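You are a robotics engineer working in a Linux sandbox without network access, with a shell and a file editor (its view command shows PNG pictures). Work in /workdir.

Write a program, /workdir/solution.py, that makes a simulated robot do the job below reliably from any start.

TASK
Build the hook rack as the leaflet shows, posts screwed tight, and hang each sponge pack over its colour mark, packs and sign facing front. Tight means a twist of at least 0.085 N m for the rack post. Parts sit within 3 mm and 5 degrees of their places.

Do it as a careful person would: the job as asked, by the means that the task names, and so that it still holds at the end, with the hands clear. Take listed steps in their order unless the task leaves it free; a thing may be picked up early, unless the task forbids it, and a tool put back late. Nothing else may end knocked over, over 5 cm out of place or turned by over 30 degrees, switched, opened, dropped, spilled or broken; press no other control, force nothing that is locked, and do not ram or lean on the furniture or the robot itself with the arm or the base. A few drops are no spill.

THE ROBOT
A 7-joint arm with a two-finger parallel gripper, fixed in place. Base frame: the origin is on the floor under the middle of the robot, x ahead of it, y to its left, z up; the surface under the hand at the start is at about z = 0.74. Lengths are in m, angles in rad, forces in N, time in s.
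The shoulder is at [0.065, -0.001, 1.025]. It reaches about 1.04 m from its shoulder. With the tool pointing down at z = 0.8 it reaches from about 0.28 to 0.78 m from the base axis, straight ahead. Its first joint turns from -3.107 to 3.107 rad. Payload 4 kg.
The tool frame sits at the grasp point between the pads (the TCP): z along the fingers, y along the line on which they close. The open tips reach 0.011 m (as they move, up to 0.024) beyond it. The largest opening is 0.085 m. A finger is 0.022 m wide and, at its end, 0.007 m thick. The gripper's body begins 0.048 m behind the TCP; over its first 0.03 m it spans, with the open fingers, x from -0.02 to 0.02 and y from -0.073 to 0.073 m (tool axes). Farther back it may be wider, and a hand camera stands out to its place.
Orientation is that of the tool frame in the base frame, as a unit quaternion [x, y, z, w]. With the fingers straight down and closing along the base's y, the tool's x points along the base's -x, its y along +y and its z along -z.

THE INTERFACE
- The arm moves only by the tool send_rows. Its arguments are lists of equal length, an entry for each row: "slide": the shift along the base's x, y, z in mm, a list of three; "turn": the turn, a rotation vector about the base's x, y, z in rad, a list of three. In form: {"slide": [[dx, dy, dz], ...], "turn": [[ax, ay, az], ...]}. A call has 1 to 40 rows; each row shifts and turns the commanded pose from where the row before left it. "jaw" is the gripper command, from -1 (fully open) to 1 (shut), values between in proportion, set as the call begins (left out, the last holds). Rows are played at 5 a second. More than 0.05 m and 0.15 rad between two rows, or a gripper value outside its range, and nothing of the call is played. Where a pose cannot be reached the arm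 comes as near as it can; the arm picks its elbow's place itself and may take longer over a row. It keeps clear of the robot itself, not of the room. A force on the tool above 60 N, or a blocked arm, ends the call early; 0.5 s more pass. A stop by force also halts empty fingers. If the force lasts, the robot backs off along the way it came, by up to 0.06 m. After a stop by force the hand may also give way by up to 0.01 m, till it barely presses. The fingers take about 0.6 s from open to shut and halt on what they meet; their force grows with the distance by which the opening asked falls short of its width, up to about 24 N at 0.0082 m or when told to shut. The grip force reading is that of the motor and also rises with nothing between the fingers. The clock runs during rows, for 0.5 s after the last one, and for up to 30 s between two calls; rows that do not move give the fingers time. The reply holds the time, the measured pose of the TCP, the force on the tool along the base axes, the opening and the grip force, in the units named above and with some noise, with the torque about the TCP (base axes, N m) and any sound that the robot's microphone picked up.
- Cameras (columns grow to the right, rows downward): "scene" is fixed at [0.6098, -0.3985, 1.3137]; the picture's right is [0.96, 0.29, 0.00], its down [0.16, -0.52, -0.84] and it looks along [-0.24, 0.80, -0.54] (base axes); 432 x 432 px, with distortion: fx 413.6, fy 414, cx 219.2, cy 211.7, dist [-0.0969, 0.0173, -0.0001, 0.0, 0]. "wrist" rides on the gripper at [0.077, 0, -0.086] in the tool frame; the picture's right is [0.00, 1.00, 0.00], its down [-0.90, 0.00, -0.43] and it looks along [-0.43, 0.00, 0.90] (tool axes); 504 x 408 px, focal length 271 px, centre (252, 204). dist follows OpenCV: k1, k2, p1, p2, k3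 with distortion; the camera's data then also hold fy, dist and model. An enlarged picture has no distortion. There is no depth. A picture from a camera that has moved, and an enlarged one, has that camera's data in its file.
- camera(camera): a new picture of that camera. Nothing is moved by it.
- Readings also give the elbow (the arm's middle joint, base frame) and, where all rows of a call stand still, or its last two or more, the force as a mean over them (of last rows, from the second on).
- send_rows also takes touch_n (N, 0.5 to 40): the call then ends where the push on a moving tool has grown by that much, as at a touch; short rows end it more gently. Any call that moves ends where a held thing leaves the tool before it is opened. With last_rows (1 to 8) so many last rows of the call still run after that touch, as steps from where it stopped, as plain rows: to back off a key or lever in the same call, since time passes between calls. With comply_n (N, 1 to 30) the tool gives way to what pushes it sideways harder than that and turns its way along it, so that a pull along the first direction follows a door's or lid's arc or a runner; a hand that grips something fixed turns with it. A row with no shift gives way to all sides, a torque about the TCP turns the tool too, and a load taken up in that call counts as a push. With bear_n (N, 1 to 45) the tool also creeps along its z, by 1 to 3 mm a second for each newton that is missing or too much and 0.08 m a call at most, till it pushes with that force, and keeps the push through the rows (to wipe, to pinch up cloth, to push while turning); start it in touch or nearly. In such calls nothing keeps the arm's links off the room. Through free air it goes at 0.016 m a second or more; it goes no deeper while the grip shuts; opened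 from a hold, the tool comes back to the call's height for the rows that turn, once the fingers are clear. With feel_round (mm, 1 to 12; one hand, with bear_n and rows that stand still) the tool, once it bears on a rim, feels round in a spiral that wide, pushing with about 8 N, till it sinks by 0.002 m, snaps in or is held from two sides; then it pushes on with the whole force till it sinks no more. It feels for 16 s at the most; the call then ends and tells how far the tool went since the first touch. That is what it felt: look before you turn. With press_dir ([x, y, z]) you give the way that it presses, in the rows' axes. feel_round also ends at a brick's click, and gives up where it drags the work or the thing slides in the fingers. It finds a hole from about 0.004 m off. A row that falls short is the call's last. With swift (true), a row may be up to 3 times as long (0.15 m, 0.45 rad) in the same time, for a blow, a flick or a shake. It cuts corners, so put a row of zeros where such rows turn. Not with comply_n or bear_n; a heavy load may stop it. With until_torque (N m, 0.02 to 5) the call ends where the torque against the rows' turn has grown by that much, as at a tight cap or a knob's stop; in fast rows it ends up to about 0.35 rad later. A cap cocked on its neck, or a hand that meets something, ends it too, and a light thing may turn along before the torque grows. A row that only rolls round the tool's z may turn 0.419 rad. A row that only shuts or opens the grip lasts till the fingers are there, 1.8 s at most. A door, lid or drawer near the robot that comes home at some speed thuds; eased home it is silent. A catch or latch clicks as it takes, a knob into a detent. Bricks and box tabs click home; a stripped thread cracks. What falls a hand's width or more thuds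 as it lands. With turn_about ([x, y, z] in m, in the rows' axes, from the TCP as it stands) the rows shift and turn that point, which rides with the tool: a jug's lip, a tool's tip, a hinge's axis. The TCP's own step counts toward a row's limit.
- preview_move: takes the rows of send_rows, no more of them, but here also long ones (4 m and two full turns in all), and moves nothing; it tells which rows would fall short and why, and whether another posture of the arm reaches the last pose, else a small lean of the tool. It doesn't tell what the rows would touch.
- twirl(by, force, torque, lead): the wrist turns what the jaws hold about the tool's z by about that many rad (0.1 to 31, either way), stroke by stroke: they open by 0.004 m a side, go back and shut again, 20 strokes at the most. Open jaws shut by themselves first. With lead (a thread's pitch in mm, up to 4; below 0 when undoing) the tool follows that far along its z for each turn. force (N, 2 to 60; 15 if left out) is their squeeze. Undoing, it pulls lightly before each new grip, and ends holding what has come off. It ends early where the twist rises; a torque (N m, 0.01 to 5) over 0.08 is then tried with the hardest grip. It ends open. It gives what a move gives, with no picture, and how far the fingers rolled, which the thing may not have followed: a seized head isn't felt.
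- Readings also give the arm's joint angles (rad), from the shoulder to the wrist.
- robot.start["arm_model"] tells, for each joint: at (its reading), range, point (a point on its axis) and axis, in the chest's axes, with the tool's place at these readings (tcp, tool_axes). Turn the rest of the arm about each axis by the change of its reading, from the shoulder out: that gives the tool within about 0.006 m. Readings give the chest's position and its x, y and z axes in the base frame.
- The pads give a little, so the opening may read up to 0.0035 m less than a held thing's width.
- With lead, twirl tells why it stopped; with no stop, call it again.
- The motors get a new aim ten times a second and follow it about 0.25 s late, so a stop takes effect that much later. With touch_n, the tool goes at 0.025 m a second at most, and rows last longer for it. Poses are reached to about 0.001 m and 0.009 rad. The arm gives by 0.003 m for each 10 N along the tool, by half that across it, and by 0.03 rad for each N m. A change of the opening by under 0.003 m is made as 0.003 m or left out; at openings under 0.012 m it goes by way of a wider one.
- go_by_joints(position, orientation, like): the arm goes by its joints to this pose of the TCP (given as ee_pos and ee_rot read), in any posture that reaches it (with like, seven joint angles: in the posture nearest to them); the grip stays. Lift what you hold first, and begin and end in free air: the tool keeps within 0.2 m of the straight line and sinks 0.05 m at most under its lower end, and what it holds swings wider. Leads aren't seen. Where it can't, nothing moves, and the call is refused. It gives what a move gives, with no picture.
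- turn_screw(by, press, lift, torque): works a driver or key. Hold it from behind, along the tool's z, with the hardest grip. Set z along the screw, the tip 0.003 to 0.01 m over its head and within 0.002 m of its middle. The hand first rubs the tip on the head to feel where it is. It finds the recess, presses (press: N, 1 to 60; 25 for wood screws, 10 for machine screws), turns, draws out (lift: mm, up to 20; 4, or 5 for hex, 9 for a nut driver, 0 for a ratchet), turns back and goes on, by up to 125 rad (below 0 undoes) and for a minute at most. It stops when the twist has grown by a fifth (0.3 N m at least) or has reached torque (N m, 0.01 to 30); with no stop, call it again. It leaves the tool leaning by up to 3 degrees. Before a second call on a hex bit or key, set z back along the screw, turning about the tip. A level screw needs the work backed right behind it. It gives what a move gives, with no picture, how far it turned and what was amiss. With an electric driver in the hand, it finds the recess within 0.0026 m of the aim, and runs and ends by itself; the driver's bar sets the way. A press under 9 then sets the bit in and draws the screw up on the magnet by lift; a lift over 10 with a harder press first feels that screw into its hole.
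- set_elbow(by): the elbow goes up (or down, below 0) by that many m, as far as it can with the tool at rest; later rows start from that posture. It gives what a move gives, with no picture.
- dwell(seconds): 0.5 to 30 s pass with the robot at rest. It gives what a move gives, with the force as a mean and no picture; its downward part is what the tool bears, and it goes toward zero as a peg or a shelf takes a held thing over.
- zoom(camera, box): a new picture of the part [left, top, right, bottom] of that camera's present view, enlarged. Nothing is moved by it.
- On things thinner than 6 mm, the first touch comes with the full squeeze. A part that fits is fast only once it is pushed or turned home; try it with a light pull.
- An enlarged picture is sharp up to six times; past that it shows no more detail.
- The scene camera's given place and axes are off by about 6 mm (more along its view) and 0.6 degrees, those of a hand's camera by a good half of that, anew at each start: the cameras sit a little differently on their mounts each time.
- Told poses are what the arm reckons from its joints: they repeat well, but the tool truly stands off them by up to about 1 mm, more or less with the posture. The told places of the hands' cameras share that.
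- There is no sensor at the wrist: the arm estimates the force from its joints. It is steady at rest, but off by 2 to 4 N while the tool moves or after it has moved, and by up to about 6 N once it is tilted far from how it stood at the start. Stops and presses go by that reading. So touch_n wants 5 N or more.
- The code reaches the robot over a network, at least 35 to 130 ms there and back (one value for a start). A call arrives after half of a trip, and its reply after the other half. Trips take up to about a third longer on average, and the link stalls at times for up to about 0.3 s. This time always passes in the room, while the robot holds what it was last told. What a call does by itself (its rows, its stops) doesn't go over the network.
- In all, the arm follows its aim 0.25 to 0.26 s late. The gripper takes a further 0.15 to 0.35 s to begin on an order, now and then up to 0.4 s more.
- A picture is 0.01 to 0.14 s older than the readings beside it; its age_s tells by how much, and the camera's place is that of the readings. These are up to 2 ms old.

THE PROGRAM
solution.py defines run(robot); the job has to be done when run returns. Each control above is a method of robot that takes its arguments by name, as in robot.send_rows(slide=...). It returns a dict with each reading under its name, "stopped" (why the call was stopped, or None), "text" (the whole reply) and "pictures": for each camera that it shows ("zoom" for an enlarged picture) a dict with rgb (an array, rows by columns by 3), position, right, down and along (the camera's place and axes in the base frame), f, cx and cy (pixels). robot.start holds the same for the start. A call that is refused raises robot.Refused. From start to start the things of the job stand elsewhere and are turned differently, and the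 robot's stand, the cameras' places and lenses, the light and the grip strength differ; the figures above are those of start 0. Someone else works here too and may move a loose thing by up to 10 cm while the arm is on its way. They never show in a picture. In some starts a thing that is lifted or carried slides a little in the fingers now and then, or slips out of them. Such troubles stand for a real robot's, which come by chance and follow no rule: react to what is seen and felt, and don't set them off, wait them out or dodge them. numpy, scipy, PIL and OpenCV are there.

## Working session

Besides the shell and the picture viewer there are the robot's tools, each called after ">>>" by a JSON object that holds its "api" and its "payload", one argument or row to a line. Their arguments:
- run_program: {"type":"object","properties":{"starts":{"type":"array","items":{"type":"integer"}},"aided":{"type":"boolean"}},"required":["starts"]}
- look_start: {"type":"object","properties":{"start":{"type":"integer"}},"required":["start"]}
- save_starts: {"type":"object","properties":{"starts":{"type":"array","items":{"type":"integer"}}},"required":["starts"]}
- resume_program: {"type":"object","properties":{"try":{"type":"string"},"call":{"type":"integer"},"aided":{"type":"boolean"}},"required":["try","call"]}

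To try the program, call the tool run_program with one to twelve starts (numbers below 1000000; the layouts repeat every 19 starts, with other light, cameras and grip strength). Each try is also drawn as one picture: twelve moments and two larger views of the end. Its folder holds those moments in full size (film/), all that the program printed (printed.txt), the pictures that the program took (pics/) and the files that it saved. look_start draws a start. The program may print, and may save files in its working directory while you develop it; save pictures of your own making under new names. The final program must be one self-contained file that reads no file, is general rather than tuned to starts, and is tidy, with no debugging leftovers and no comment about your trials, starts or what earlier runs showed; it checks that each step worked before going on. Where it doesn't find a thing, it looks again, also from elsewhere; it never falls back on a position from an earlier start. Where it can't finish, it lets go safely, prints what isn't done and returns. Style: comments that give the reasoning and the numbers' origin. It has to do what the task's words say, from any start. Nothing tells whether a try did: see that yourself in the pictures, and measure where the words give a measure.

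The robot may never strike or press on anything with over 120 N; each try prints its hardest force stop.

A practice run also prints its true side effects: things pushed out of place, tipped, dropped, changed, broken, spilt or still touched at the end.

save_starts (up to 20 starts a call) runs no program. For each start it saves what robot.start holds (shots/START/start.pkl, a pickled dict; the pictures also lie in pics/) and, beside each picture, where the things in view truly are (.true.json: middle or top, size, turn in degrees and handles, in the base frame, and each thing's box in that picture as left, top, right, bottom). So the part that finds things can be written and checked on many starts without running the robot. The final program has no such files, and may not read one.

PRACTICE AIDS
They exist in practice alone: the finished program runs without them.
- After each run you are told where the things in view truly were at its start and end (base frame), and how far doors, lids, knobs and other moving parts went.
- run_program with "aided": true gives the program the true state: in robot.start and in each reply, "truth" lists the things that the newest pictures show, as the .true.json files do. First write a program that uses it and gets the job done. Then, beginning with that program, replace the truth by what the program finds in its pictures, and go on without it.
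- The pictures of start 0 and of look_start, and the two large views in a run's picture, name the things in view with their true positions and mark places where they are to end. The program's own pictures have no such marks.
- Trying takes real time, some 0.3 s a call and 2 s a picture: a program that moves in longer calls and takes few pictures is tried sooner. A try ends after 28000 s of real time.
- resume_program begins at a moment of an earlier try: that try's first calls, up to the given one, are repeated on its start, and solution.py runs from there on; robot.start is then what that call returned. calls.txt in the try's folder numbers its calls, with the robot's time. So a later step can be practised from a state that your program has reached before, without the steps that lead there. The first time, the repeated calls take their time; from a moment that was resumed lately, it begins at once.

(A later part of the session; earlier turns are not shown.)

```bash
cd /workdir && wc -l src/*.py && cat src/h_job.py
```

```text
    88 src/a_head.py
   135 src/b_shape.py
    83 src/c_models.py
   192 src/d_vision.py
   236 src/e_find.py
   182 src/f_arm.py
   385 src/g_scene.py
   778 src/h_job.py
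    12 src/i_run.py
    76 src/y_debug.py
    27 src/z_run.py
  2194 total


# ---------------------------------------------------------------- the job

class Slot:
    """A place in the rack for one part, which comes down into it from a height.

    The part is in once it is no more than slack short of its place.
    """

    def __init__(self, name, kind, place, height=0.0, slack=2.0):
        self.name, self.kind, self.place, self.height, self.slack = name, kind, place, height, slack
        self.offers = PACK_OFFERS if kind is PACKS else OFFERS


# Where a part won't go on, it is offered again this far aside (mm, mm, degrees), as the fits are close.
OFFERS = [shift(x, y) @ turn(Z * yaw * DEG) for x, y, yaw in (
    (0, 0, 0), (0, 0.8, 0), (0, -0.8, 0), (1.3, 0, 0), (-1.3, 0, 0), (0, 0, 0.5), (0, 0, -0.5), (0, 1.8, 0), (0, -1.8, 0))]
# For a pack its hook is taken to dip and swivel by these degrees: earlier packs tip the bar by up to 3.
PACK_OFFERS = [turn((dip * DEG, 0, yaw * DEG)) for dip, yaw in ((1.2, 0), (3.2, 0), (-0.8, 0), (1.2, 2), (1.2, -2), (5, 0))]
BAR_Y, BAR_Z = STUDS[0][1], PLATE + SHOULDER + 0.5
HOOKS_Z = BAR_Z + NOTCH_FLOOR + ROD_Z
SIDES = ("left", "middle", "right")
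PACK_Y = -34.0  # the leaflet's view from above has the packs this far in front of the bar
# In the leaflet's order. Each part starts about 10 mm above whatever it goes onto.
# A post sinks onto its stud only as far as the thread's start, about 5 mm above the plate.
SLOTS = ([Slot(f"{side} post", POSTS, shift(x, y, PLATE), 22, 7.5) for side, (x, y) in zip(SIDES[::2], STUDS)]
         + [Slot("bar", BARS, shift(0, BAR_Y, BAR_Z), 47, 5)]
         + [Slot(f"{side} hook", HOOKS, shift(x, BAR_Y, BAR_Z + NOTCH_FLOOR), 32, 2.2) for side, x in zip(SIDES, MARKS)]
         + [Slot(f"{side} pack", PACKS, shift(x, BAR_Y + PACK_Y, BAR_Z + NOTCH_FLOOR + ROD_Z - 6 - HOLE_Z), 0, 4)
            for side, x in zip(SIDES, MARKS)]
         + [Slot("sign", SIGNS, shift(0, BAR_Y, BAR_Z + BAR_HEIGHT), 29, 6)])
HOOK_SAG = 3 * DEG  # the play of its saddle lets a hook dip by this much
PRESS = 14      # N: with what a part is pushed home; the pads hold about twice that
RELEASE = 8     # how much wider than a part the fingers open to let it go
TWIST = 0.15    # N m: well over the 0.085 asked for, as the wrist only estimates it
REACH = 695     # how far from its first axis the arm can hold a post upright over a stud
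SETBACKS = 8    # the job is given up after so many in a row


class Job:
    def __init__(self, robot):
        self.robot, self.arm = robot, Arm(robot)
        self.scene, self.mark_colours, self.surveyed = None, None, False
        self.held, self.grip, self.hold = None, None, None  # the part, how it is held, its pose in the tool
        self.setbacks = 0

    # ------------------------------------------------------------ getting about

    def body(self):
        shape = hand(round(self.arm.opening))
        return shape + self.held.kind.shape.moved(self.hold) if self.held else shape

    def play(self, poses, **options):
        stopped = self.arm.play(poses, **options)
        if stopped:
            raise Trouble(f"the arm stopped: {stopped}")

    def move(self, goal, speed=20, **options):
        self.play(glide(self.arm.tool, goal, speed), **options)

    def ways(self, goal):
        """Ways up, across and down to a pose, the lowest first, as the arguments for each leg's glide.

        A part is rather carried round things than high over them, as long as it stays over the table.
        """
        arm = self.arm

        def raised(T, height, upright):
            T = pose((*T[:2, 3], max(T[2, 3], height)), tool_axes(tool_yaw(T)) if upright else T[:3, :3])
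            return T if arm.strain(T) < 1.5 else arm.within_reach(T, T[:3, 3])

        lowest, halfway = max(arm.tool[2, 3], goal[2, 3]), (arm.tool + goal)[:3, 3] / 2
        aside = unit(np.cross((goal - arm.tool)[:3, 3], Z))
        bows = [by * aside for by in (0, 50, -50, 100, -100, 150, -150)
                if by == 0 or self.held and self.scene.on_table(halfway + by * aside)]
        for height, upright in itertools.product([0, *np.arange(lowest, max(lowest, 1100) + 90, 30)], (False, True)):
            up, over = (raised(T, height, upright) if height else T for T in (arm.tool, goal))
            spin = wrap(tool_yaw(over) - tool_yaw(up))
            for spin, bow in itertools.product((spin, spin - np.copysign(FULL, spin)), bows):
                yield [(arm.tool, up), (up, over, spin, bow), (over, goal)]

    def travel(self, goal):
        """Go to a pose by the lowest way that passes well clear of everything."""
        arm, body = self.arm, self.body()
        if arm.flipped and not self.held:
            LOG('flipped', arm.reply['joint angles'])
            arm.unwind()
        points = self.scene.obstacles(self.held) if self.scene else np.zeros((0, 3))
        ends = [(T[:3, 3], min(8, clearance(points, body, T) - 1.5)) for T in (arm.tool, goal)]
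        if ends[1][1] < 0:
            raise Trouble("there is no room for the hand")
        ample = 35 if self.held and self.held.kind.long else 20  # a long part's end may swing down

        def clear(T):
            # Near its ends a way may be as tight as they are.
            wanted = min(ample, *(room + max(0, np.linalg.norm(T[:3, 3] - end) - 90) / 4 for end, room in ends))
            return clearance(points, body, T) >= wanted

        for legs in self.ways(goal):
            poses = [T for a, b, *more in legs for T in glide(a, b, 25, *more)]
            if all(map(clear, poses)) and arm.can_follow(poses[1:]):
                self.play([T for a, b, *more in legs for T in glide(a, b, 30 if self.held else 45, *more)])
                arm.raise_elbow()
                if np.linalg.norm((arm.tool - goal)[:3, 3]) > 30:  #DBG
                    LOG('missed', (arm.tool - goal)[:3, 3], rotvec(arm.tool @ inv(goal)), arm.reply['joint angles'])  #DBG
                return
        raise Trouble("no clear way for the hand")

    def reach(self, goal):
        """Travel to a pose that has to be met closely."""
        arm = self.arm
        self.travel(goal)
        if np.linalg.norm((arm.tool - goal)[:3, 3]) > 2:  # as when it set out pressing on something
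            self.move(goal, 8, touch_n=10)
        if np.linalg.norm((arm.tool - goal)[:3, 3]) > 4 or np.linalg.norm(rotvec(arm.tool @ inv(goal))) > 0.04:
            LOG('missed', (arm.tool - goal)[:3, 3], rotvec(arm.tool @ inv(goal)), arm.reply['joint angles'])
            raise Trouble("the arm fell short of a pose")

    def look_from(self, point, out, aside, up, pitch=15, yaw=0):
        """Bring the camera to a place given from a point, as the robot faces it.

        If there is no room or reach for that, it goes higher, and then nearer to the robot.
        """
        azimuth = bearing(point - self.arm.shoulder)
        points, body = self.scene.obstacles(self.held), self.body()
        for nearer, more in itertools.product((0, 70, 140, 210), range(0, 200, 20)):
            eye = point + (out - nearer) * heading(azimuth) + aside * heading(azimuth + HALF / 2) + (up + more) * Z
            T = self.arm.viewpoint(eye, azimuth + yaw * DEG, pitch)
            if self.arm.strain(T) < np.inf and clearance(points, body, T) > 25:
                return self.travel(T)
        raise Trouble("no room to look from")

    # ------------------------------------------------------------ finding things

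    def prepare(self):
        """Find the base, calibrate the camera on it, and survey the table."""
        arm = self.arm
        start = arm.azimuth(arm.tool)
        arm.unwind()
        arm.jaws(85)
        for radius, swing in itertools.product((520, 620, 430), (-20, -40, 0, -60, 20, -80, 40, 60)):
            azimuth = start + swing * DEG
            self.travel(arm.viewpoint(arm.shoulder * [1, 1, 0] + radius * heading(azimuth) + 1180 * Z, azimuth, 22))
            base = find_base(arm.picture())
            if base is not None:
                break
        else:
            raise Trouble("the base is nowhere to be seen")
        self.scene = scene = Scene(base)
        views, close = [], []
        # From this high the hand clears the posts, and on the robot's side it clears the leaflet.
        marks = apply(base, np.vstack(BASE.drawn)[:, :3])
        for out, aside, pitch, yaw in ((-130, 0, 25, 0), (-20, 150, 0, 80), (-20, -90, 35, 80), (60, 0, 0, 0),
                                       (-20, -150, 0, -80), (-20, 90, 35, -80)):
            self.look_from(marks.mean(0), out, aside, 320, pitch, yaw)
            views.append(arm.picture())
            close.append(arm.close_up(marks))
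        arm.mount, scene.base, score = calibrate(close, arm.close_up(apply(arm.tool, Shape(pads(arm.opening)).corners)), base)
        LOG('mount', arm.mount[:3, 3], rotvec(arm.mount) * 1000, desc(scene.base), score)
        if score < 0.5:
            raise Trouble("the camera's calibration doesn't fit")
        for view in views:
            view.remount(arm.mount)
        scene.table_colour = table_colour(views, scene.base)
        self.mark_colours = [hue(views, apply(scene.base, circle((x, MARK_Y, PLATE), 6)[:, :3])) for x in MARKS]
        self.survey(views)
        self.surveyed = True

    def survey(self, views=(), shift_by=0):
        """Look over the whole table; shift_by moves the viewpoints, to see past what hid something."""
        scene, views = self.scene, list(views)
        centre = scene.base[:3, 3]
        self.arm.jaws(85)
        for out, aside, pitch in ((20, 280, 18), (20, 0, 18), (20, -280, 18), (-190, -260, 20), (-190, 0, 15), (-190, 260, 20)):
            self.look_from(centre, out + shift_by / 2, aside + shift_by, 400, pitch)
            views.append(self.arm.mosaic())
        middle = pose((*centre[:2], TABLE)) @ turn(Z * bearing(centre - self.arm.shoulder)) @ shift(x=-30)
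        half = (340, 520)
        if scene.leaflet is None:
            field = Field(views, middle, half, scene.table_colour, 4)
            field.explain(BASE, scene.base, flat=True)
            guess = field.search(LEAFLET_FOOT, turn(-Z * 135 * DEG), 1, HALF / 2)[0]  # it faces the robot
            scene.leaflet = fit(LEAFLET_FOOT, guess, views, (5, 5, 0.5, 0.3, 0.3, 2), (4, 2, 1))[0]
        field = scene.take_stock(views, middle, half)
        scene.clutter = field.clutter()
        if scene.complete and all(thing.score > 0.9 * thing.kind.sure for thing in scene.loose):
            scene.strangers = scene.clutter
        scene.note_ground(field.grid[field.top])

    def find_rack(self):
        """Look for the base again after it has moved."""
        arm, scene, views = self.arm, self.scene, []
        arm.jaws(85)
        for aside in (-110, 110):
            self.look_from(scene.base[:3, 3], -60, aside, 400)
            views.append(arm.picture())
        for base in (B for B in map(find_base, views) if B is not None):
            scene.move_rack(pose((*base[:2, 3], scene.base[2, 3])) @ turn(Z * bearing(base[:3, 0])))
        scene.remeasure_rack(views, 3)
        self.survey(views)

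    def close_ups(self, thing, extra=False):
        """Whole and enlarged pictures of a thing, from its left and right."""
        arm, whole, close = self.arm, [], []
        if arm.opening < 80:
            arm.jaws(85)
        side = np.sign(np.cross(thing.middle - arm.shoulder, arm.tool[:3, 3] - thing.middle)[2]) or 1
        for out, aside, pitch in [(-60, 90 * side, 15), (-60, -90 * side, 15)] + [(90, 0, 0)] * extra:
            self.look_from(thing.middle, out, aside, 220, pitch)
            whole.append(arm.picture())
            close.append(arm.close_up(thing.solid.corners))
        return whole, close

    def face(self, thing, views):
        """Tell a part's front from its back; if these views don't, by looking squarely at its faces."""
        arm, others = self.arm, self.scene.others(thing)
        thing.read_print(views, others)
        normal = apply(turn(-Z * bearing(thing.middle - arm.shoulder)), thing.pose[:3, 1])
        for out, aside, _ in sorted([170 * normal, -170 * normal], key=lambda v: v[0]):
            if not thing.faced:
                self.look_from(thing.middle, out, aside, 220, 15 - out / 7)
                thing.read_print([arm.close_up(thing.solid.corners)], others)

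    def candidates(self, slot):
        """The loose parts that could go into a slot: one that is nearly in it, else upright and plain ones first."""
        things = [t for t in self.scene.loose if t.kind is slot.kind]
        if slot.kind is PACKS:
            wanted = MARKS.index(round(slot.place[0, 3]))
            things = [t for t in things if np.argmax(np.array(self.mark_colours) @ t.colour) == wanted]
        return sorted(things, key=lambda t: (t.snags, not self.nearly_in(t, slot), t.pose[2, 2] < 0.9, -t.score))

    def nearly_in(self, thing, slot):
        off = inv(self.scene.base @ slot.place) @ thing.pose
        return (thing.kind is not POSTS and np.linalg.norm(off[:3, 3]) < 35
                and min(np.linalg.norm(rotvec(off @ turn(Z * spin))) for spin in thing.kind.spins) < 25 * DEG)

    def confirm(self, thing, again):
        """Measure a loose part closely. If it isn't there, search round its place. Tells whether it is known now."""
        scene = self.scene
        whole, close = self.close_ups(thing, extra=again)
        others = scene.others(thing)
        now = thing.remeasured(close, others, closely=True)
        LOG('close', thing.kind.name, desc(now.pose), round(now.score, 2), (now.middle - thing.middle))
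        if now.score > thing.kind.sure and scene.possible(now):
            thing.pose, thing.score = now.pose, now.score
            if not thing.faced:
                self.face(thing, close)
            return thing.faced
        scene.loose.remove(thing)
        scene.mirages += [thing] * (again and thing.score > 0)
        self.search_round(thing.middle, whole)
        return False

    def search_round(self, point, views):
        patch = pose((*point[:2], TABLE)) @ turn(Z * bearing(point - self.arm.shoulder))
        self.scene.take_stock(views, patch, (170, 170), leaning=True)

    def hunt(self, attempt):
        """Look for missing parts all over the table, and closely at whatever unknown thing is new there."""
        self.survey(shift_by=(0, 70, -70)[attempt % 3])
        for heap in self.scene.new_heaps():
            if not self.scene.complete:
                self.search_round(heap, self.close_ups(Thing(PACKS, pose((*heap[:2], TABLE))), extra=True)[0])
        self.check_doubts()

    def locate(self, slot):
        """A loose part for a slot, measured closely just now."""
        self.scene.mirages.clear()
        for attempt in range(7):
            if not self.candidates(slot) or attempt == 4:
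< truncated lines 285-518 >
... from which one of the fitting grips takes it. Else it should be one from which it can
        be stood up, by a grip within 50 degrees of its top, or, if it is past level, be taken at all.
        """
        for rest in self.rests(thing):
            turning = [grip for grip in thing.kind.grips if grip.tool[2, 2] < -0.64 or rest[2, 2] < -0.1]
            for onward in (fitting, turning):
                plan = onward and self.plan(thing, self.parking(thing, rest, onward, keep_free), False)
                if plan:
                    grip, start, route = plan
                    self.pick(thing, grip, start)
                    self.carry(route[0])
                    thing.score = 1.0  # the first choice among its like from now on
                    self.set_down(route)
                    return True
        thing.snags += 1
        return False

    def clear_round(self, points, within, without=None):
        """Park the loose part that lies nearest to some points. Tells whether there was one, and it has gone."""
        thing = self.scene.neighbour(points, within, without)
        return thing is not None and (not self.confirm(thing, False) or self.park(thing, keep_free=[points]))

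    def free_hand(self):
        """Leave the hand empty and clear after a setback."""
        arm, thing = self.arm, self.held
        if self.holding():
            thing.pose = arm.tool @ self.hold
            if any(self.nearly_in(thing, slot) for slot in self.undone() if slot.kind is thing.kind is PACKS):
                return self.let_go()  # it is on its hook, which would come along
            tool, points = inv(self.hold), self.scene.obstacles(thing)
            for rest in self.rests(thing):
                routes = [[P @ turn(Z * spin) for P in route]
                          for route in self.parking(thing, rest, thing.kind.grips) for spin in thing.kind.spins]
                _, route = self.first_clear(thing.kind, tool, self.ranked(tool, routes), points,
                                            arm.opening, arm.opening + RELEASE)
                if route:
                    self.reach(route[0] @ tool)
                    break
            self.follow([shift(z=TABLE - arm.tool[2, 3]) @ arm.tool @ self.hold], 5)
            self.let_go()
            # It may have slid far in the fingers, so its height is better told by the table.
            thing.pose = shift(z=TABLE - thing.solid.corners[:, 2].min()) @ thing.pose
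            return
        if thing:  # it has dropped, so it is first looked for on the table below
            T = arm.tool @ self.hold
            self.held, thing.pose = None, pose((*T[:2, 3], TABLE)) @ turn(Z * bearing(T[:3, 0])) @ thing.kind.rests[0][0]
            thing.faced, thing.score = not thing.kind.front, 0.0
            arm.jaws(self.grip.gap)
        arm.move(arm.drawn_back(arm.tool, 60), 10)

    def check_doubts(self):
        """Look closely at the parts that have dropped, or that matched only weakly from afar."""
        for _ in range(5):
            doubtful = [t for t in self.scene.loose if t.kind.holds and t.score < 0.9 * t.kind.sure]
            if doubtful:
                self.confirm(min(doubtful, key=lambda thing: thing.score), True)

    def regain(self):
        """Find all loose parts again, before the hand comes near one unawares."""
        self.check_doubts()
        if not self.scene.complete:
            self.hunt(self.setbacks)

    # ------------------------------------------------------------ fitting a part

    def farthest_stud(self, base):
        return max(np.linalg.norm((apply(base, (*stud, 0)) - self.arm.shoulder)[:2]) for stud in STUDS)

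    def fetch_base(self):
        """Draw the base nearer, by as little as lets the upright hand reach over both studs with ease."""
        arm, scene = self.arm, self.scene
        # Two fingertips behind its far edge steer it like a wheelbarrow.
        far = np.sign((scene.base[:3, 3] - arm.shoulder) @ scene.base[:3, 1])
        goals = [scene.base @ turn(Z * yaw * DEG / 2) @ shift(y=-far * way) @ turn(Z * yaw * DEG / 2)
                 for way in range(10, 47, 4) for yaw in sorted(range(-12, 13, 2), key=abs)]
        goal = min(goals, key=lambda B: max(self.farthest_stud(B), REACH - 30))
        for _ in range(4):
            self.clear_round(apply(goal, BASE.cloud), 12)
        if scene.neighbour(apply(goal, BASE.cloud), 3, None):
            raise Trouble("a part lies in the base's way")
        arm.jaws(70)
        points = scene.obstacles()
        tools = [pose((0, far * (BASE.corners[:, 1].max() + 11), 3), frame(turn(X * far * lean * DEG)[:3, :3] @ -Z, side * X))
                 @ shift(z=-fingertip(70)) for lean in (0, 6, 12, 18) for side in (1, -1)]
        behind = scene.base @ shift(y=far * 8)
        tool = min(tools, key=lambda T: arm.strain(shift(z=30) @ behind @ T) + abs(arm.posture(behind @ T)[3]) / 5
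                   + 9 * (clearance(points, hand(70), behind @ T) < 1))
        self.reach(shift(z=30) @ behind @ tool)
        self.move(behind @ tool, 4, touch_n=8)
        # It takes up to 20 N to slide the base.
        arm.play(glide(arm.tool, scene.base @ tool, 3) + glide(scene.base @ tool, goal @ tool, 3), touch_n=36)
        scene.adrift = True
        self.move(pose(far * 6 * goal[:3, 1]) @ arm.tool, 4)
        self.move(shift(z=30) @ arm.tool, 10)
        self.find_rack()
        if self.farthest_stud(scene.base) > REACH:
            raise Trouble("the base is still too far away")

    def install(self, slot):
        scene = self.scene
        for _ in range(5):
            thing = self.locate(slot)
            # A part that is on already, but not in its place, needs only the route's last step.
            first = -2 if self.nearly_in(thing, slot) else 0
            route = self.route(slot)[first:]
            plan = self.plan(thing, [route], True)
            if plan:
                break
            # Another part may lie in its slot's way, or it may have to be set down better, or be hemmed in.
            cloud = thing.kind.shape.cloud[::4]
            if not (self.clear_round(np.vstack([apply(P, cloud) for P in route]), 8, thing)
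                    or self.park(thing, self.fitting_grips(thing, route))
                    or self.clear_round(apply(thing.pose, cloud), 60, thing)):
                raise Trouble(f"there is no way to grip the {thing.kind.name}")
        else:
            raise Trouble(f"no grip takes the {thing.kind.name} to its place")
        grip, start, route = plan
        spin = inv(self.route(slot)[-1]) @ route[-1]
        self.pick(thing, grip, start)
        if first:
            self.follow(route[:1], 14)
        else:
            self.carry(route[0])
        self.insert(slot, first, spin)
        if slot.kind is SIGNS and self.holding():
            self.level_bar()
        self.let_go()
        scene.loose.remove(thing)
        thing.pose, scene.fitted[slot.name] = self.route(slot)[-1], thing
        whole, close = self.close_ups(thing)
        scene.remeasure_rack(whole, 2)
        if not self.check(slot, close):
            raise Trouble(f"the {slot.name} isn't in its place")

    def insert(self, slot, first, spin):
        """Bring the held part from the start of its route into its slot."""
        arm = self.arm

        def short_of(P):
            if not self.holding():
                return 0.0  # it may well have dropped into its place, which the check will show
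            if slot.kind.long and arm.opening > self.grip.width + 1.2:
                return np.inf  # it levers the fingers apart: a ring has run down beside its pin
            self.measure_hold(in_rack=True)
            return np.linalg.norm((arm.tool @ self.hold - P)[:3, 3])

        for offer in slot.offers:
            view = self.measure_hold(in_rack=bool(first))
            self.scene.remeasure_rack([view, arm.picture()], 1)
            route = [P @ spin for P in self.route(slot, offer)[first:]]
            passed = self.follow(route)
            short = short_of(route[-1])
            LOG('short', round(short, 2), np.linalg.norm((arm.tool - route[-1] @ inv(self.hold))[:3, 3]).round(2), arm.force, arm.opening)
            # One that is on but rubs is pushed home, and rings always are.
            if (slot.kind.long or short > slot.slack) and short < slot.height - 15 and self.holding():
                self.follow([shift(z=-3) @ route[-1]], PRESS)
                short = short_of(route[-1])
                LOG('pushed', round(short, 2), arm.force, arm.opening)
            if short < slot.slack and (slot.kind is not POSTS or self.screw(short)):
                return
            arm.play(passed[::-1])
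        raise Trouble(f"the {slot.name} won't go on")

    def level_bar(self):
        """Right the bar with the held sign, as the packs have tipped it by the play of its rings, some 4 degrees.

        A press of about 10 N levels it. Drawing the sign to the front, with a few taps, then takes up
        the play, so that the rings lean on the pins and can't tip again. A step of 3 mm adds 4 N.
        """
        arm = self.arm
        for against, force in ((Z, 9), (self.scene.base[:3, 1], 3.5)):
            for step in range(4):
                if step == 0 or arm.force @ against < force:
                    self.move(pose(-3 * against) @ arm.tool, 1.5)
        F = arm.force @ self.scene.base[:3, :3]  #DBG
        stops = [shift(z=up) @ arm.tool for up in (0, 5, 0, 5, 0, 4)]
        self.play([T for a, b in zip(stops, stops[1:]) for T in glide(a, b, 1.5)])
        LOG('level', F.round(1), (arm.force @ self.scene.base[:3, :3]).round(1), arm.opening)

    def screw(self, short):
        """Screw the held post down by that much. Tells whether it came tight on the plate."""
        arm, start = self.arm, self.arm.tool
        for _ in range(3):  # the thread has about seven turns, and a call makes about four
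            stopped = arm.note(self.robot.twirl(by=31, force=20, torque=TWIST, lead=1.25))
            LOG("twirl", arm.reply["time_s"], round(start[2, 3] - arm.tool[2, 3], 2), short, arm.reply["torque"], arm.reply["text"].split("chest axes")[1][54:].replace("\n", "; "))
            if stopped:
                return True
        arm.jaws(0)
        return False

    def in_place(self, slot, views, margin):
        """Whether the views show a fitted part in its place. Gives that, and the part as measured."""
        scene, thing = self.scene, self.scene.fitted[slot.name]
        place = scene.base @ slot.place @ turn(X * HOOK_SAG * (slot.kind is HOOKS))
        now = thing.remeasured(views, scene.others(thing), closely=True)
        off = now.middle - apply(place, slot.kind.middle)
        turned = (angle_between(now.pose[:3, 2], Z) if slot.kind is POSTS
                  else np.linalg.norm(rotvec(inv(place) @ now.pose)))
        D = inv(place) @ now.pose  #DBG
        LOG('CHECK', slot.name, off @ place[:3, :3], rotvec(D) / DEG, round(np.linalg.norm(off), 1), round(now.score, 2), self.arm.reply['time_s'])
        # A little inside the 3 mm and 5 degrees that are allowed. Heights are harder to measure from above.
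        return (now.score > 0.8 * slot.kind.sure / margin and np.hypot(*off[:2]) < 2.6 * margin
                and abs(off[2]) < 3 * margin and turned < 4.4 * DEG * margin), now

    def check(self, slot, views, margin=1.0):
        """Measure a fitted part. If a second look also shows it out of place, it counts as loose again."""
        scene, thing = self.scene, self.scene.fitted[slot.name]
        hangs = slot.kind in (HOOKS, PACKS)
        # The others have been felt to sit on their pins, whose play is finer than what pictures tell.
        margin = margin if hangs else 2.0
        good, now = self.in_place(slot, views, margin)
        if not good:
            good, now = self.in_place(slot, self.close_ups(thing, extra=True)[1], margin)
        if hangs or not good:
            thing.pose, thing.score = now.pose, now.score
        if not good:
            scene.loose.append(scene.fitted.pop(slot.name))
        return good

    def inspect(self):
        """Look the finished rack over, as later steps may have upset earlier ones."""
        scene, views = self.scene, []
        middle = apply(scene.base, (0, 0, BAR_Z - 20))
        corners = np.vstack([thing.solid.corners for thing in scene.fitted.values()])
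        for aside in (-110, 0, 110):
            self.look_from(middle, -90, aside, 230, 20)
            views.append(self.arm.close_up(corners))
        scene.remeasure_rack(views, 1)
        # The parts now hide each other, so they are measured less finely than when they were fitted.
        upset = [slot.name for slot in SLOTS if not self.check(slot, views, 1.25 if slot.kind is PACKS else 1.6)]
        if upset:
            if "sign" in scene.fitted:  # it goes on last again, which levels the bar again
                scene.loose.append(scene.fitted.pop("sign"))
            raise Trouble(f"no longer in place: {', '.join(upset)}")

    def undone(self):
        return [slot for slot in SLOTS if not self.scene or slot.name not in self.scene.fitted]

    def build(self):
        """Do the job, starting afresh from the first open step after each setback. Tells whether it is done."""
        most, last = 0, self.setbacks  # the most parts that were fitted yet, and the count of setbacks by then
        while self.setbacks < last + SETBACKS:
            try:
                if self.setbacks:
                    self.free_hand()
                if not self.surveyed:
                    self.prepare()
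                if self.scene.adrift:
                    self.find_rack()
                self.regain()
                if not self.scene.fitted and self.farthest_stud(self.scene.base) > REACH:
                    self.fetch_base()
                for slot in self.undone():
                    SNAP(self, SLOTS.index(slot))
                    self.install(slot)
                    if len(self.scene.fitted) > most:
                        most, last = len(self.scene.fitted), self.setbacks
                self.inspect()
                return True
            except (Trouble, self.robot.Refused, ValueError) as trouble:  # the last: too little was seen to compute with
                LOG('TROUBLE', trouble, _tb.format_exc() if isinstance(trouble, ValueError) else '')
                print("Setback:", trouble)
                self.setbacks += 1
        return False

    def give_up(self):
        """Let go and lift the hand clear. If no free place is found, a part is set down right where it is."""
        arm = self.arm
        with suppress(Trouble, self.robot.Refused, ValueError):
            self.free_hand()
        if self.holding():
            arm.move(shift(z=TABLE - arm.tool[2, 3]) @ arm.tool, 5, touch_n=5)
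            arm.jaws(self.grip.width + RELEASE)
        arm.move(shift(z=max(0, HIGH - arm.tool[2, 3])) @ arm.tool, 5, touch_n=15)
```

```bash
cd /workdir && cat src/i_run.py src/y_debug.py src/z_run.py; cat tools/brief.sh tools/build.sh tools/resume.sh
```

```text
def run(robot):
    job, done = Job(robot), False
    try:
        done = job.build()
    finally:
        if done:
            print("The rack is built, and every part was seen in its place.")
        else:
            job.give_up()
            print("Not done:", ", ".join(slot.name for slot in job.undone()) or "the last check of the rack")

import pickle as _pk, traceback as _tb
_ST={'robot':None,'n':0,'truth':[],'views':[]}
INJECT={}
_RNG=np.random.default_rng()
def desc(T): return f"{T[:3,3].round(1)} yaw {bearing(T[:3,0])/DEG:.1f} z{T[:3,2].round(3)}"
def LOG(*a):
    np.set_printoptions(precision=2,suppress=True,linewidth=200)
    if _ST['robot'] is None: print(*a)
    else: print(f"[{_ST['n']}]",*a,file=open('log.txt','a'))
def MARK(s): LOG('MARK',s)
def KEEP(view,picture):
    if _ST['robot'] is not None:
        _pk.dump(dict(pic={k:v for k,v in picture.items() if k!='rgb'},jpg=cv2.imencode('.png',picture['rgb'])[1],tool=view.tool,opening=view.opening,mount=inv(view.told)@view.camera),open(f"v{_ST['n']:04d}.pkl",'wb'))
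def TRUTH(t): return ''
class Counting:
    def __init__(s,r): s.r=r; s.start=r.start; s.Refused=r.Refused; _ST['robot']=r
    def __getattr__(s,k):
        f=getattr(s.r,k)
        def g(**kw):
            _ST['n']+=1
            job=_ST.get('job')
            if k=='send_rows' and job is not None:
                if job.held is None: _ST['fuse']=None
                elif _ST.get('fuse') is None:
                    _ST['fuse']=int(_RNG.integers(3,45)) if _RNG.random()<INJECT.get(job.held.kind.name,0) and _ST.get('drops',0)<INJECT.get('max',99) else 10**6
                elif 'touch_n' not in kw or job.held.kind is PACKS:
                    n=len(kw['slide'])
                    if n>_ST['fuse'] and n>3:
                        m=max(1,_ST['fuse']); f(slide=kw['slide'][:m],turn=kw['turn'][:m]); _ST['n']+=1
                        r=f(slide=kw['slide'][m:m+3],turn=kw['turn'][m:m+3],jaw=float(1-(job.grip.width+12)/42.5))
                        _ST['fuse']=10**6; _ST['drops']=_ST.get('drops',0)+1
                        LOG('INJECT',job.held.kind.name,apply(inv(job.scene.base),1000*np.array(r['ee_pos'])).round())
                        return dict(r,stopped='test drop')
                    _ST['fuse']-=n
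            return f(**kw)
        return g
def SNAP(job,i):
    K={k.name:k for k,_ in STOCK}
    def th(t): return (t.kind.name,t.pose,t.score,t.colour,t.faced)
    s=job.scene; a=job.arm
    d=dict(n=_ST['n'],i=i,base=s.base,leaflet=s.leaflet,loose=[th(t) for t in s.loose],fitted={k:th(t) for k,t in s.fitted.items()},clutter=s.clutter.astype(np.float16),tc=s.table_colour,marks=job.mark_colours,ground=s.ground,strangers=s.strangers.astype(np.float16),
           arm={k:getattr(a,k) for k in ('shoulder','upper','fore','wrist','mount','lens')})
    _pk.dump(d,open(f'snap{i}_{job.setbacks}.pkl' if job.setbacks else f'snap{i}.pkl','wb')); LOG('SNAP',i,job.setbacks,'time',a.reply['time_s'])
def RESTORE(robot,d):
    K={k.name:k for k,_ in STOCK}
    def th(x):
        t=Thing(K[x[0]],x[1],x[2]); t.colour=x[3]; t.faced=x[4] if len(x)>4 else t.faced; return t
    job=Job.__new__(Job); a=Arm.__new__(Arm); a.robot=job.robot=robot; a.__dict__.update(d['arm']); job.arm=a
    job.held=job.grip=job.hold=None; job.surveyed=True; job.setbacks=0; _ST['n']=d['n']
    if robot is not None:
        a.note(robot.send_rows(slide=[[0,0,0]],turn=[[0,0,0]])); a.whole=View(robot.camera(camera='wrist')['pictures']['wrist']); a.size=np.array([504,408])
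    s=job.scene=Scene(d['base']); s.leaflet=d['leaflet']; s.loose=[th(x) for x in d['loose']]; s.fitted={k:th(x) for k,x in d['fitted'].items()}
    s.clutter=d['clutter'].astype(float); s.table_colour=d['tc']; job.mark_colours=d['marks']
    s.strangers=d.get('strangers',d['clutter']).astype(float)
    if 'ground' in d: s.ground=d['ground']
    else: s.note_ground(np.zeros((0,3)))
    return job
def REPORT(job):
    job.look_from(apply(job.scene.base,(0,0,100)),-170,0,260,35)
    r=job.robot.camera(camera='wrist'); T=r.get('truth') or []; job.arm.view(r['pictures']['wrist'])
    b=[t for t in T if t['name']=='hook rack base']
    if not b: return
    B=pose(1000*np.array(b[0]['centre'])-11*Z)@turn(Z*b[0]['yaw']*DEG)
    LOG('TRUE',*[f"{t['name'].split()[-1]}{apply(inv(B),1000*np.array(t['centre'])).round().astype(int).tolist()}y{wrap((t['yaw']-b[0]['yaw'])*DEG)/DEG:.0f}t{t.get('tilt')}".replace(' ','') for t in T if t['name'].split()[-1] in ('hook','pack','sign','bar','post')])

def VARIANT(job,slot,route):
    v=_ST.get('variant'); arm=job.arm
    if not v or slot.kind is not SIGNS: return
    back=job.scene.base[:3,1]
    for dy,dz,tilt in v:
        arm.move(pose(dy*back+dz*Z)@turn(job.scene.base[:3,0]*tilt*DEG,apply(job.scene.base,(0,BAR_Y,BAR_Z+18)))@arm.tool,1.0)
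        LOG('variant',dy,dz,tilt,(arm.force@job.scene.base[:3,:3]).round(1))
def TILTS(job):
    r=job.robot.camera(camera='scene'); T=r.get('truth') or []
    LOG('TILTS',_ST.get('variant'),[(t['name'].split()[-1][0],t.get('tilt')) for t in T if t['name'].split()[-1] in ('hook','sign','bar')])

RESUME=None
DRILL=None
def run(robot):
    global SETBACKS
    SETBACKS=5
    robot=Counting(robot)
    try:
        if RESUME:
            import base64,zlib
            d=_pk.loads(zlib.decompress(base64.b64decode(RESUME))); job=RESTORE(robot,d)
        else:
            job=Job(robot)
        _ST['job']=job
        ok=job.build()
        for k in range(DRILL[1] if DRILL else 0):
            if not ok: break
            LOG('DRILL',k); _ST['drops']=0
            thing=job.scene.fitted.pop(DRILL[0]); job.scene.loose.append(thing)
            try: job.park(thing)
            except Trouble as t: LOG('TROUBLE',t); job.setbacks+=1
            ok=job.build()
        if not ok: job.give_up()
        print('DONE' if ok else ('NOT DONE',job.undone()[0].name if job.undone() else ''))
        SNAP(job,99); REPORT(job)
    except Exception:
        LOG(_tb.format_exc()); print(_tb.format_exc()[-300:])
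#!/bin/bash
# brief.sh RUN : troubles, injections and the worst checks of each start
for d in /workdir/runs/$1_*; do echo "== $(basename $d)"; grep -E "TROUBLE|INJECT|flipped|missed|Error|TRUE" $d/log.txt | sed "/TRUE/!s/^\(.\{100\}\).*/\1/"
grep CHECK $d/log.txt | sed 's/.*CHECK //' | awk '{n=$1; if($2!~/^\[/) n=substr($1,1,1) $2; printf "%s %s/%s ", n, $(NF-2), $(NF-1)} END{print ""}'; done
#!/bin/bash
cd /workdir; cat src/[a-z]_*.py > solution.py; python3 -c "import ast;ast.parse(open('solution.py').read())"; wc -l solution.py
#!/bin/bash
# resume.sh run snap
cd /workdir; bash tools/build.sh >/dev/null
python3 - "$1" "$2" <<'P'
import sys,base64,zlib,pickle
b=open(f'runs/{sys.argv[1]}/snap{sys.argv[2]}.pkl','rb').read()
s=open('solution.py').read().replace('RESUME=None','RESUME='+repr(base64.b64encode(zlib.compress(b))))
open('solution.py','w').write(s); print('call',pickle.loads(b)['n'],len(s))
P
```

```bash
cd /workdir && sed -n 280,520p src/h_job.py
```

```text
    def route(self, slot, offer=np.eye(4)):
        """The poses through which a part goes into its slot."""
        place = self.scene.base @ slot.place
        if slot.kind is not PACKS:
            return [shift(z=slot.height) @ place @ offer, place @ offer]
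        # The hole follows the hook's rod over its bent tip, and then sinks onto it. The rod dips
        # under the pack, which takes it 1 mm toward the bar.
        hook = self.scene.fitted[slot.name.replace("pack", "hook")].pose @ offer
        holes = apply(hook, [np.array(HOOK_TIP) - 26 * Y, np.array(HOOK_TIP) - 6 * Y, HOOK_TIP,
                             (0, BEND_Y, ROD_Z), (0, PACK_Y - 1, ROD_Z), (0, PACK_Y - 1, ROD_Z - 2.7)])
        return [pose(hole - HOLE_Z * Z, place[:3, :3]) for hole in holes]

    def ranked(self, tool, routes):
        """The routes that the arm can take a part along with the tool at that pose on it, the easiest first."""
        arm, costs = self.arm, []
        for route in routes:
            first, last = route[0] @ tool, route[-1] @ tool
            if last[2, 2] < 0.1:  # the hand doesn't come from below
                costs.append((max(map(arm.strain, (first, last, last @ shift(z=-LEAST_BACK))))
                              + abs(arm.posture(last)[3]) / 5 + 2 * (1 + last[2, 2]), route))
        return sorted((c for c in costs if c[0] < 8), key=lambda c: c[0])

    @staticmethod
    def first_clear(kind, tool, ranked, points, shut, opened):
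        """The first of these routes that has room for the hand, also as it opens and draws back."""
        for cost, route in ranked[:40]:
            tools = [P @ tool for P in route]
            if (all(clearance(points, hand(round(shut)), T) > 1.5 for T in tools[::-1])
                    and all(clearance(points, hand(round(opened)), tools[-1] @ shift(z=-back)) > 2
                            for back in np.linspace(0, kind.back, 6))):
                return cost, route
        return np.inf, None

    def plan(self, thing, routes, fitting):
        """The easiest grip that takes a part from where it lies along one of the routes.

        Gives the grip, the part's pose as it is to be gripped, and the route; or None.
        """
        if not routes:
            return None
        kind, points = thing.kind, self.scene.obstacles(thing)
        spins = [turn(Z * spin) for spin in kind.spins]
        starts = [[thing.pose @ S] for S in spins]
        routes = [[P @ S for P in route] for route in routes for S in spins]
        options = []
        for grip in (grip for grip in kind.grips if grip.fits or not fitting):
            cost, start = self.first_clear(kind, grip.take, self.ranked(grip.take, starts), points, grip.width, grip.gap)
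            options.append((grip.cost + cost, grip, start))
        best, least = None, np.inf
        for cost, grip, start in sorted(options, key=lambda option: option[0]):
            if cost >= least - 0.3:  # no better one is to come, or hardly
                break
            more, route = self.first_clear(kind, grip.tool, self.ranked(grip.tool, routes), points,
                                           grip.width, grip.width + RELEASE)
            if cost + more < least:
                best, least = (grip, start[0], route), cost + more
        LOG('plan', kind.name, fitting, round(least, 2), best and (best[0].width, best[0].gap, best[0].take[:3, 2].round(2), np.array(self.arm.posture(best[1] @ best[0].take)), np.array(self.arm.posture(best[2][-1] @ best[0].tool))))
        return best

    def free_places(self, thing, rest, points):
        """For each turn about the vertical, the places on the table that are roomy and near, the best first."""
        scene, kind, origin = self.scene, thing.kind, self.arm.shoulder * [1, 1, 0] + TABLE * Z
        azimuth, tree = bearing(scene.base[:3, 3] - origin), cKDTree(points[:, :2])
        spots = np.array([origin + radius * heading(azimuth + swing)
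                          for radius in range(300, 660, 20) for swing in np.arange(-400, 400, 20) / radius])
        spots = spots[scene.on_table(spots)]
        outline = np.vstack([kind.shape.corners[::2], kind.shape.cloud[::len(kind.shape.cloud) // 50]])
        for yaw in [0] if kind is POSTS and rest[2, 2] > 0.9 else np.arange(12) * FULL / 12:
            turned = turn(Z * yaw) @ shift(*-apply(rest, kind.middle)[:2]) @ rest
            covered = (spots[:, None] + apply(turned, outline))[..., :2]
            room = tree.query(covered)[0].min(1).clip(0, 45) * scene.on_table(covered).all(1)
            chosen = []
            for i in np.argsort(np.linalg.norm(spots - thing.middle, axis=1) / 20 - room):
                if room[i] > 12 and all(np.linalg.norm(spots[i] - other) > 45 for other in chosen):
                    chosen.append(spots[i])
            yield [pose(spot) @ turned for spot in chosen[:30]]

    def places_at_posts(self, rest, points):
        """For each post, the poses all round it in which the sign leans on it like a ladder."""
        rest = turn(Z * HALF * (rest[1, 2] < 0)) @ rest
        gap = apply(rest, SIGN.corners)[:, 1].max() + 8.5  # from the post's axis; the shaft's radius is 7
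        for post in (thing for thing in self.scene.fitted.values() if thing.kind is POSTS):
            places = [pose((*post.pose[:2, 3], TABLE)) @ turn(Z * yaw) @ shift(x, -gap) @ rest
                      for x in (-20, 20, -45, 45) for yaw in np.arange(36) * FULL / 36]
            yield [P for P in places if self.scene.on_table(apply(P, SIGN.corners)).all()
                   and clearance(points, SIGN, P) > 0.8]

    def parking(self, thing, rest, onward, keep_free=()):
        """Routes down to places on the table at which one of the onward grips can take the part with ease."""
        arm, kind, points = self.arm, thing.kind, np.vstack([self.scene.obstacles(thing), *keep_free])
        toppled = inv(rest) @ kind.rests[1][0] if kind is BARS and -0.8 < rest[2, 2] < -0.3 else np.eye(4)
        tools = [(toppled @ turn(Z * spin) @ grip.take, grip.gap) for grip in onward for spin in kind.spins]
        tools = [(tool, gap) for tool, gap in tools if (rest @ tool)[2, 2] < -0.55]

        def handy(P):
            return any(arm.strain(P @ tool) < 0.5 and clearance(points, hand(round(gap)), P @ tool) > 2.5
                       for tool, gap in tools)

        propped = kind is SIGNS and 0.5 < rest[2, 2] < 0.8
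        lists = list(self.places_at_posts(rest, points) if propped else self.free_places(thing, rest, points))
        return [[shift(z=25) @ P, P] for places in lists
                for P in itertools.islice(filter(handy, places), 72 // len(lists))]

    def fitting_grips(self, thing, route):
        """The grips with which a part could go along a route, were it to lie right for them."""
        kind, points = thing.kind, self.scene.obstacles(thing)
        routes = [[P @ turn(Z * spin) for P in route] for spin in kind.spins]
        return [grip for grip in kind.grips if grip.fits and self.first_clear(
            kind, grip.tool, self.ranked(grip.tool, routes), points, grip.width, grip.width + RELEASE)[1]]

    def rests(self, thing):
        """The ways to set a part down: upright if possible, else more so than it lies, else as it lies."""
        kind, as_it_lies = thing.kind, pose(axes=thing.pose[:3, :3])
        upright, *others = (rest for rest, _ in kind.rests)
        rests = [upright, *(rest for rest in others + kind.props if rest[2, 2] > thing.pose[2, 2] + 0.3),
                 shift(z=-apply(as_it_lies, kind.shape.corners)[:, 2].min()) @ as_it_lies]
        # A hook is let go just above the table, as the fingertips may reach lower than it does.
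        return [shift(z=2.5 * (kind is HOOKS)) @ rest for rest in rests]

    # ------------------------------------------------------------ handling a part

    def squeeze(self):
        """The opening to ask for. A pack is a light carton: 4 mm under its width gives about 7 N."""
        return self.grip.width - 4 if self.held.kind is PACKS else 0

    def holding(self):
        return self.held is not None and self.squeeze() + 1.5 < self.arm.opening < self.grip.width + 3

    def pick(self, thing, grip, start):
        arm, kind = self.arm, thing.kind
        grip.cost += 0.5  # so that another grip gets its turn if this one keeps failing
        arm.jaws(grip.gap)
        self.reach(arm.drawn_back(start @ grip.take, kind.back))
        for back, speed in ((15, 10), (0, 4)):
            # The part may have been moved since it was last seen.
            view = arm.close_up(apply(start, kind.shape.corners))
            others = self.scene.others(thing)
            if len(view.edges(kind.shape, start, others)) > 30:  # else the fingers hide it
                start, score = fit(kind.shape, start, [view], (1.5, 1.5, 0.2, 0.1, 0.1, 1), (2, 1, 0.5), others)
                LOG('hover', back, desc(start), round(score, 2))
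                if score < 0.65 * kind.sure:
                    raise Trouble(f"the {kind.name} isn't where it was")
            self.move(start @ grip.take @ shift(z=-back), speed, touch_n=8)
        self.held, self.grip, self.hold = thing, grip, inv(grip.tool)
        arm.jaws(self.squeeze())
        LOG('closed', arm.opening, arm.reply['grasp_force'], arm.force)
        if not self.holding() or arm.opening < grip.width - 4:
            self.held = None
            arm.jaws(grip.gap)
            raise Trouble(f"the fingers didn't close on the {kind.name}")
        grip.cost -= 0.5

    def carry(self, P):
        """Lift the held part and take it to a pose.

        It may slide by 25 mm on the way and would then strike things sideways, so it comes in from
        above, after another look at how it lies in the fingers.
        """
        arm = self.arm
        self.move(shift(z=30) @ arm.tool, 8)
        self.measure_hold()
        if self.held.kind is SIGNS and np.linalg.norm((self.hold @ self.grip.tool)[:3, 3]) > 18:  # of the 30 mm gripped
            raise Trouble("the sign has slid nearly out of the fingers")
        above = shift(z=45 if self.held.kind.long else 20) @ P @ inv(self.hold)
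        above = above if arm.strain(above) < 1.5 else arm.within_reach(above, above[:3, 3])
        if arm.strain(above) < 3 and clearance(self.scene.obstacles(self.held), self.body(), above) > 8:
            self.travel(above)
            self.measure_hold()
        self.reach(P @ inv(self.hold))

    def measure_hold(self, in_rack=False):
        """See how the part lies in the fingers now. In the rack other parts may hide it, which is no fault.

        Between flat pads it can only slide down and swivel. That matters, as one view tells little of depth.
        """
        arm, kind = self.arm, self.held.kind
        if not self.holding():
            raise Trouble(f"the {kind.name} has slipped out of the fingers")
        T = arm.tool @ self.hold
        view = arm.close_up(apply(T, kind.shape.corners))
        pads, closing = apply(arm.tool, (0, 0, fingertip(arm.opening) - 8)), arm.tool[:3, 1]
        axes = frame(closing, 0.05 * arm.tool[:3, 2] - Z)
        count = 5 if kind.long else 3  # these are held deep and off their middle, so they can move further
        guesses = [pose(slide * axes[:, 1]) @ turn(closing * swivel * DEG, pads) @ T
                   for slide in (0, 4, 8, 14, 21)[:count] for swivel in (0, -5, 5, -11, 11)[:count]]
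        slack = (0.25, 3, 0.3, 0.5, 0.5, 4)
        if kind is SIGNS and self.grip.fits:
            # It is seen edge on, so how far it has slid is told by the size of its ring.
            ring = arm.close_up(apply(T, circle(near_ring(T, view.eye), 14)[:, :3]))
            T = best_fit(RIMS, guesses, [ring], (3, 20, 1, 2, 0.1, 0.1), (3, 1.5, 0.7, 0.3, 0.12), None, axes, pads)[0]
            guesses, slack = [T if in_rack else sight_through_ring(T, ring)], (0.1, 0.1, 0.3, 0.5, 0.5, 0.05)
        T, score = best_fit(kind.shape, guesses, [view], slack, (3, 1.5, 0.7, 0.4),
                            self.scene.others(self.held), axes, pads)
        D = inv(arm.tool) @ T @ self.grip.tool  #DBG
        LOG('hold', apply(D, Z * (fingertip(arm.opening) - 8)) - Z * (fingertip(arm.opening) - 8), rotvec(D) / DEG, round(score, 2))
        if score > 0.65 * kind.sure:
            self.hold = inv(arm.tool) @ T
        elif not in_rack:
            raise Trouble(f"the {kind.name} doesn't lie in the fingers as it should")
        self.held.pose = arm.tool @ self.hold
        return view

    def follow(self, route, force=7):
        """Take the held part slowly along a route, up to a touch. Gives the tool poses that it passed."""
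        arm = self.arm
        tools = [arm.tool] + [P @ inv(self.hold) for P in route]
        poses = [T for a, b in zip(tools, tools[1:]) for T in glide(a, b, 3)]
        arm.play(poses, touch_n=force)
        return poses[:1 + np.argmin([np.linalg.norm((T - arm.tool)[:3, 3]) for T in poses])]

    def let_go(self):
        arm, thing = self.arm, self.held
        thing.pose, self.held = arm.tool @ self.hold, None
        arm.jaws(self.grip.width + RELEASE)
        self.move(arm.drawn_back(arm.tool, thing.kind.back), 8)

    def set_down(self, route):
        """Lower the held part onto the table. The route's end is aimed past, as only a touch is sure."""
        self.measure_hold()
        self.follow([route[0], shift(z=-0.5) @ route[-1]], 5)
        self.let_go()

    def park(self, thing, fitting=(), keep_free=()):
        """Move a part to a free place, for when it is in the way or no grip takes it straight to its slot.

        Best is a place from which one of the fitting grips takes it. Else it should be one from which it can
        be stood up, by a grip within 50 degrees of its top, or, if it is past level, be taken at all.
        """
        for rest in self.rests(thing):
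            turning = [grip for grip in thing.kind.grips if grip.tool[2, 2] < -0.64 or rest[2, 2] < -0.1]
            for onward in (fitting, turning):
                plan = onward and self.plan(thing, self.parking(thing, rest, onward, keep_free), False)
                if plan:
                    grip, start, route = plan
                    self.pick(thing, grip, start)
                    self.carry(route[0])
                    thing.score = 1.0  # the first choice among its like from now on
                    self.set_down(route)
                    return True
        thing.snags += 1
        return False
```

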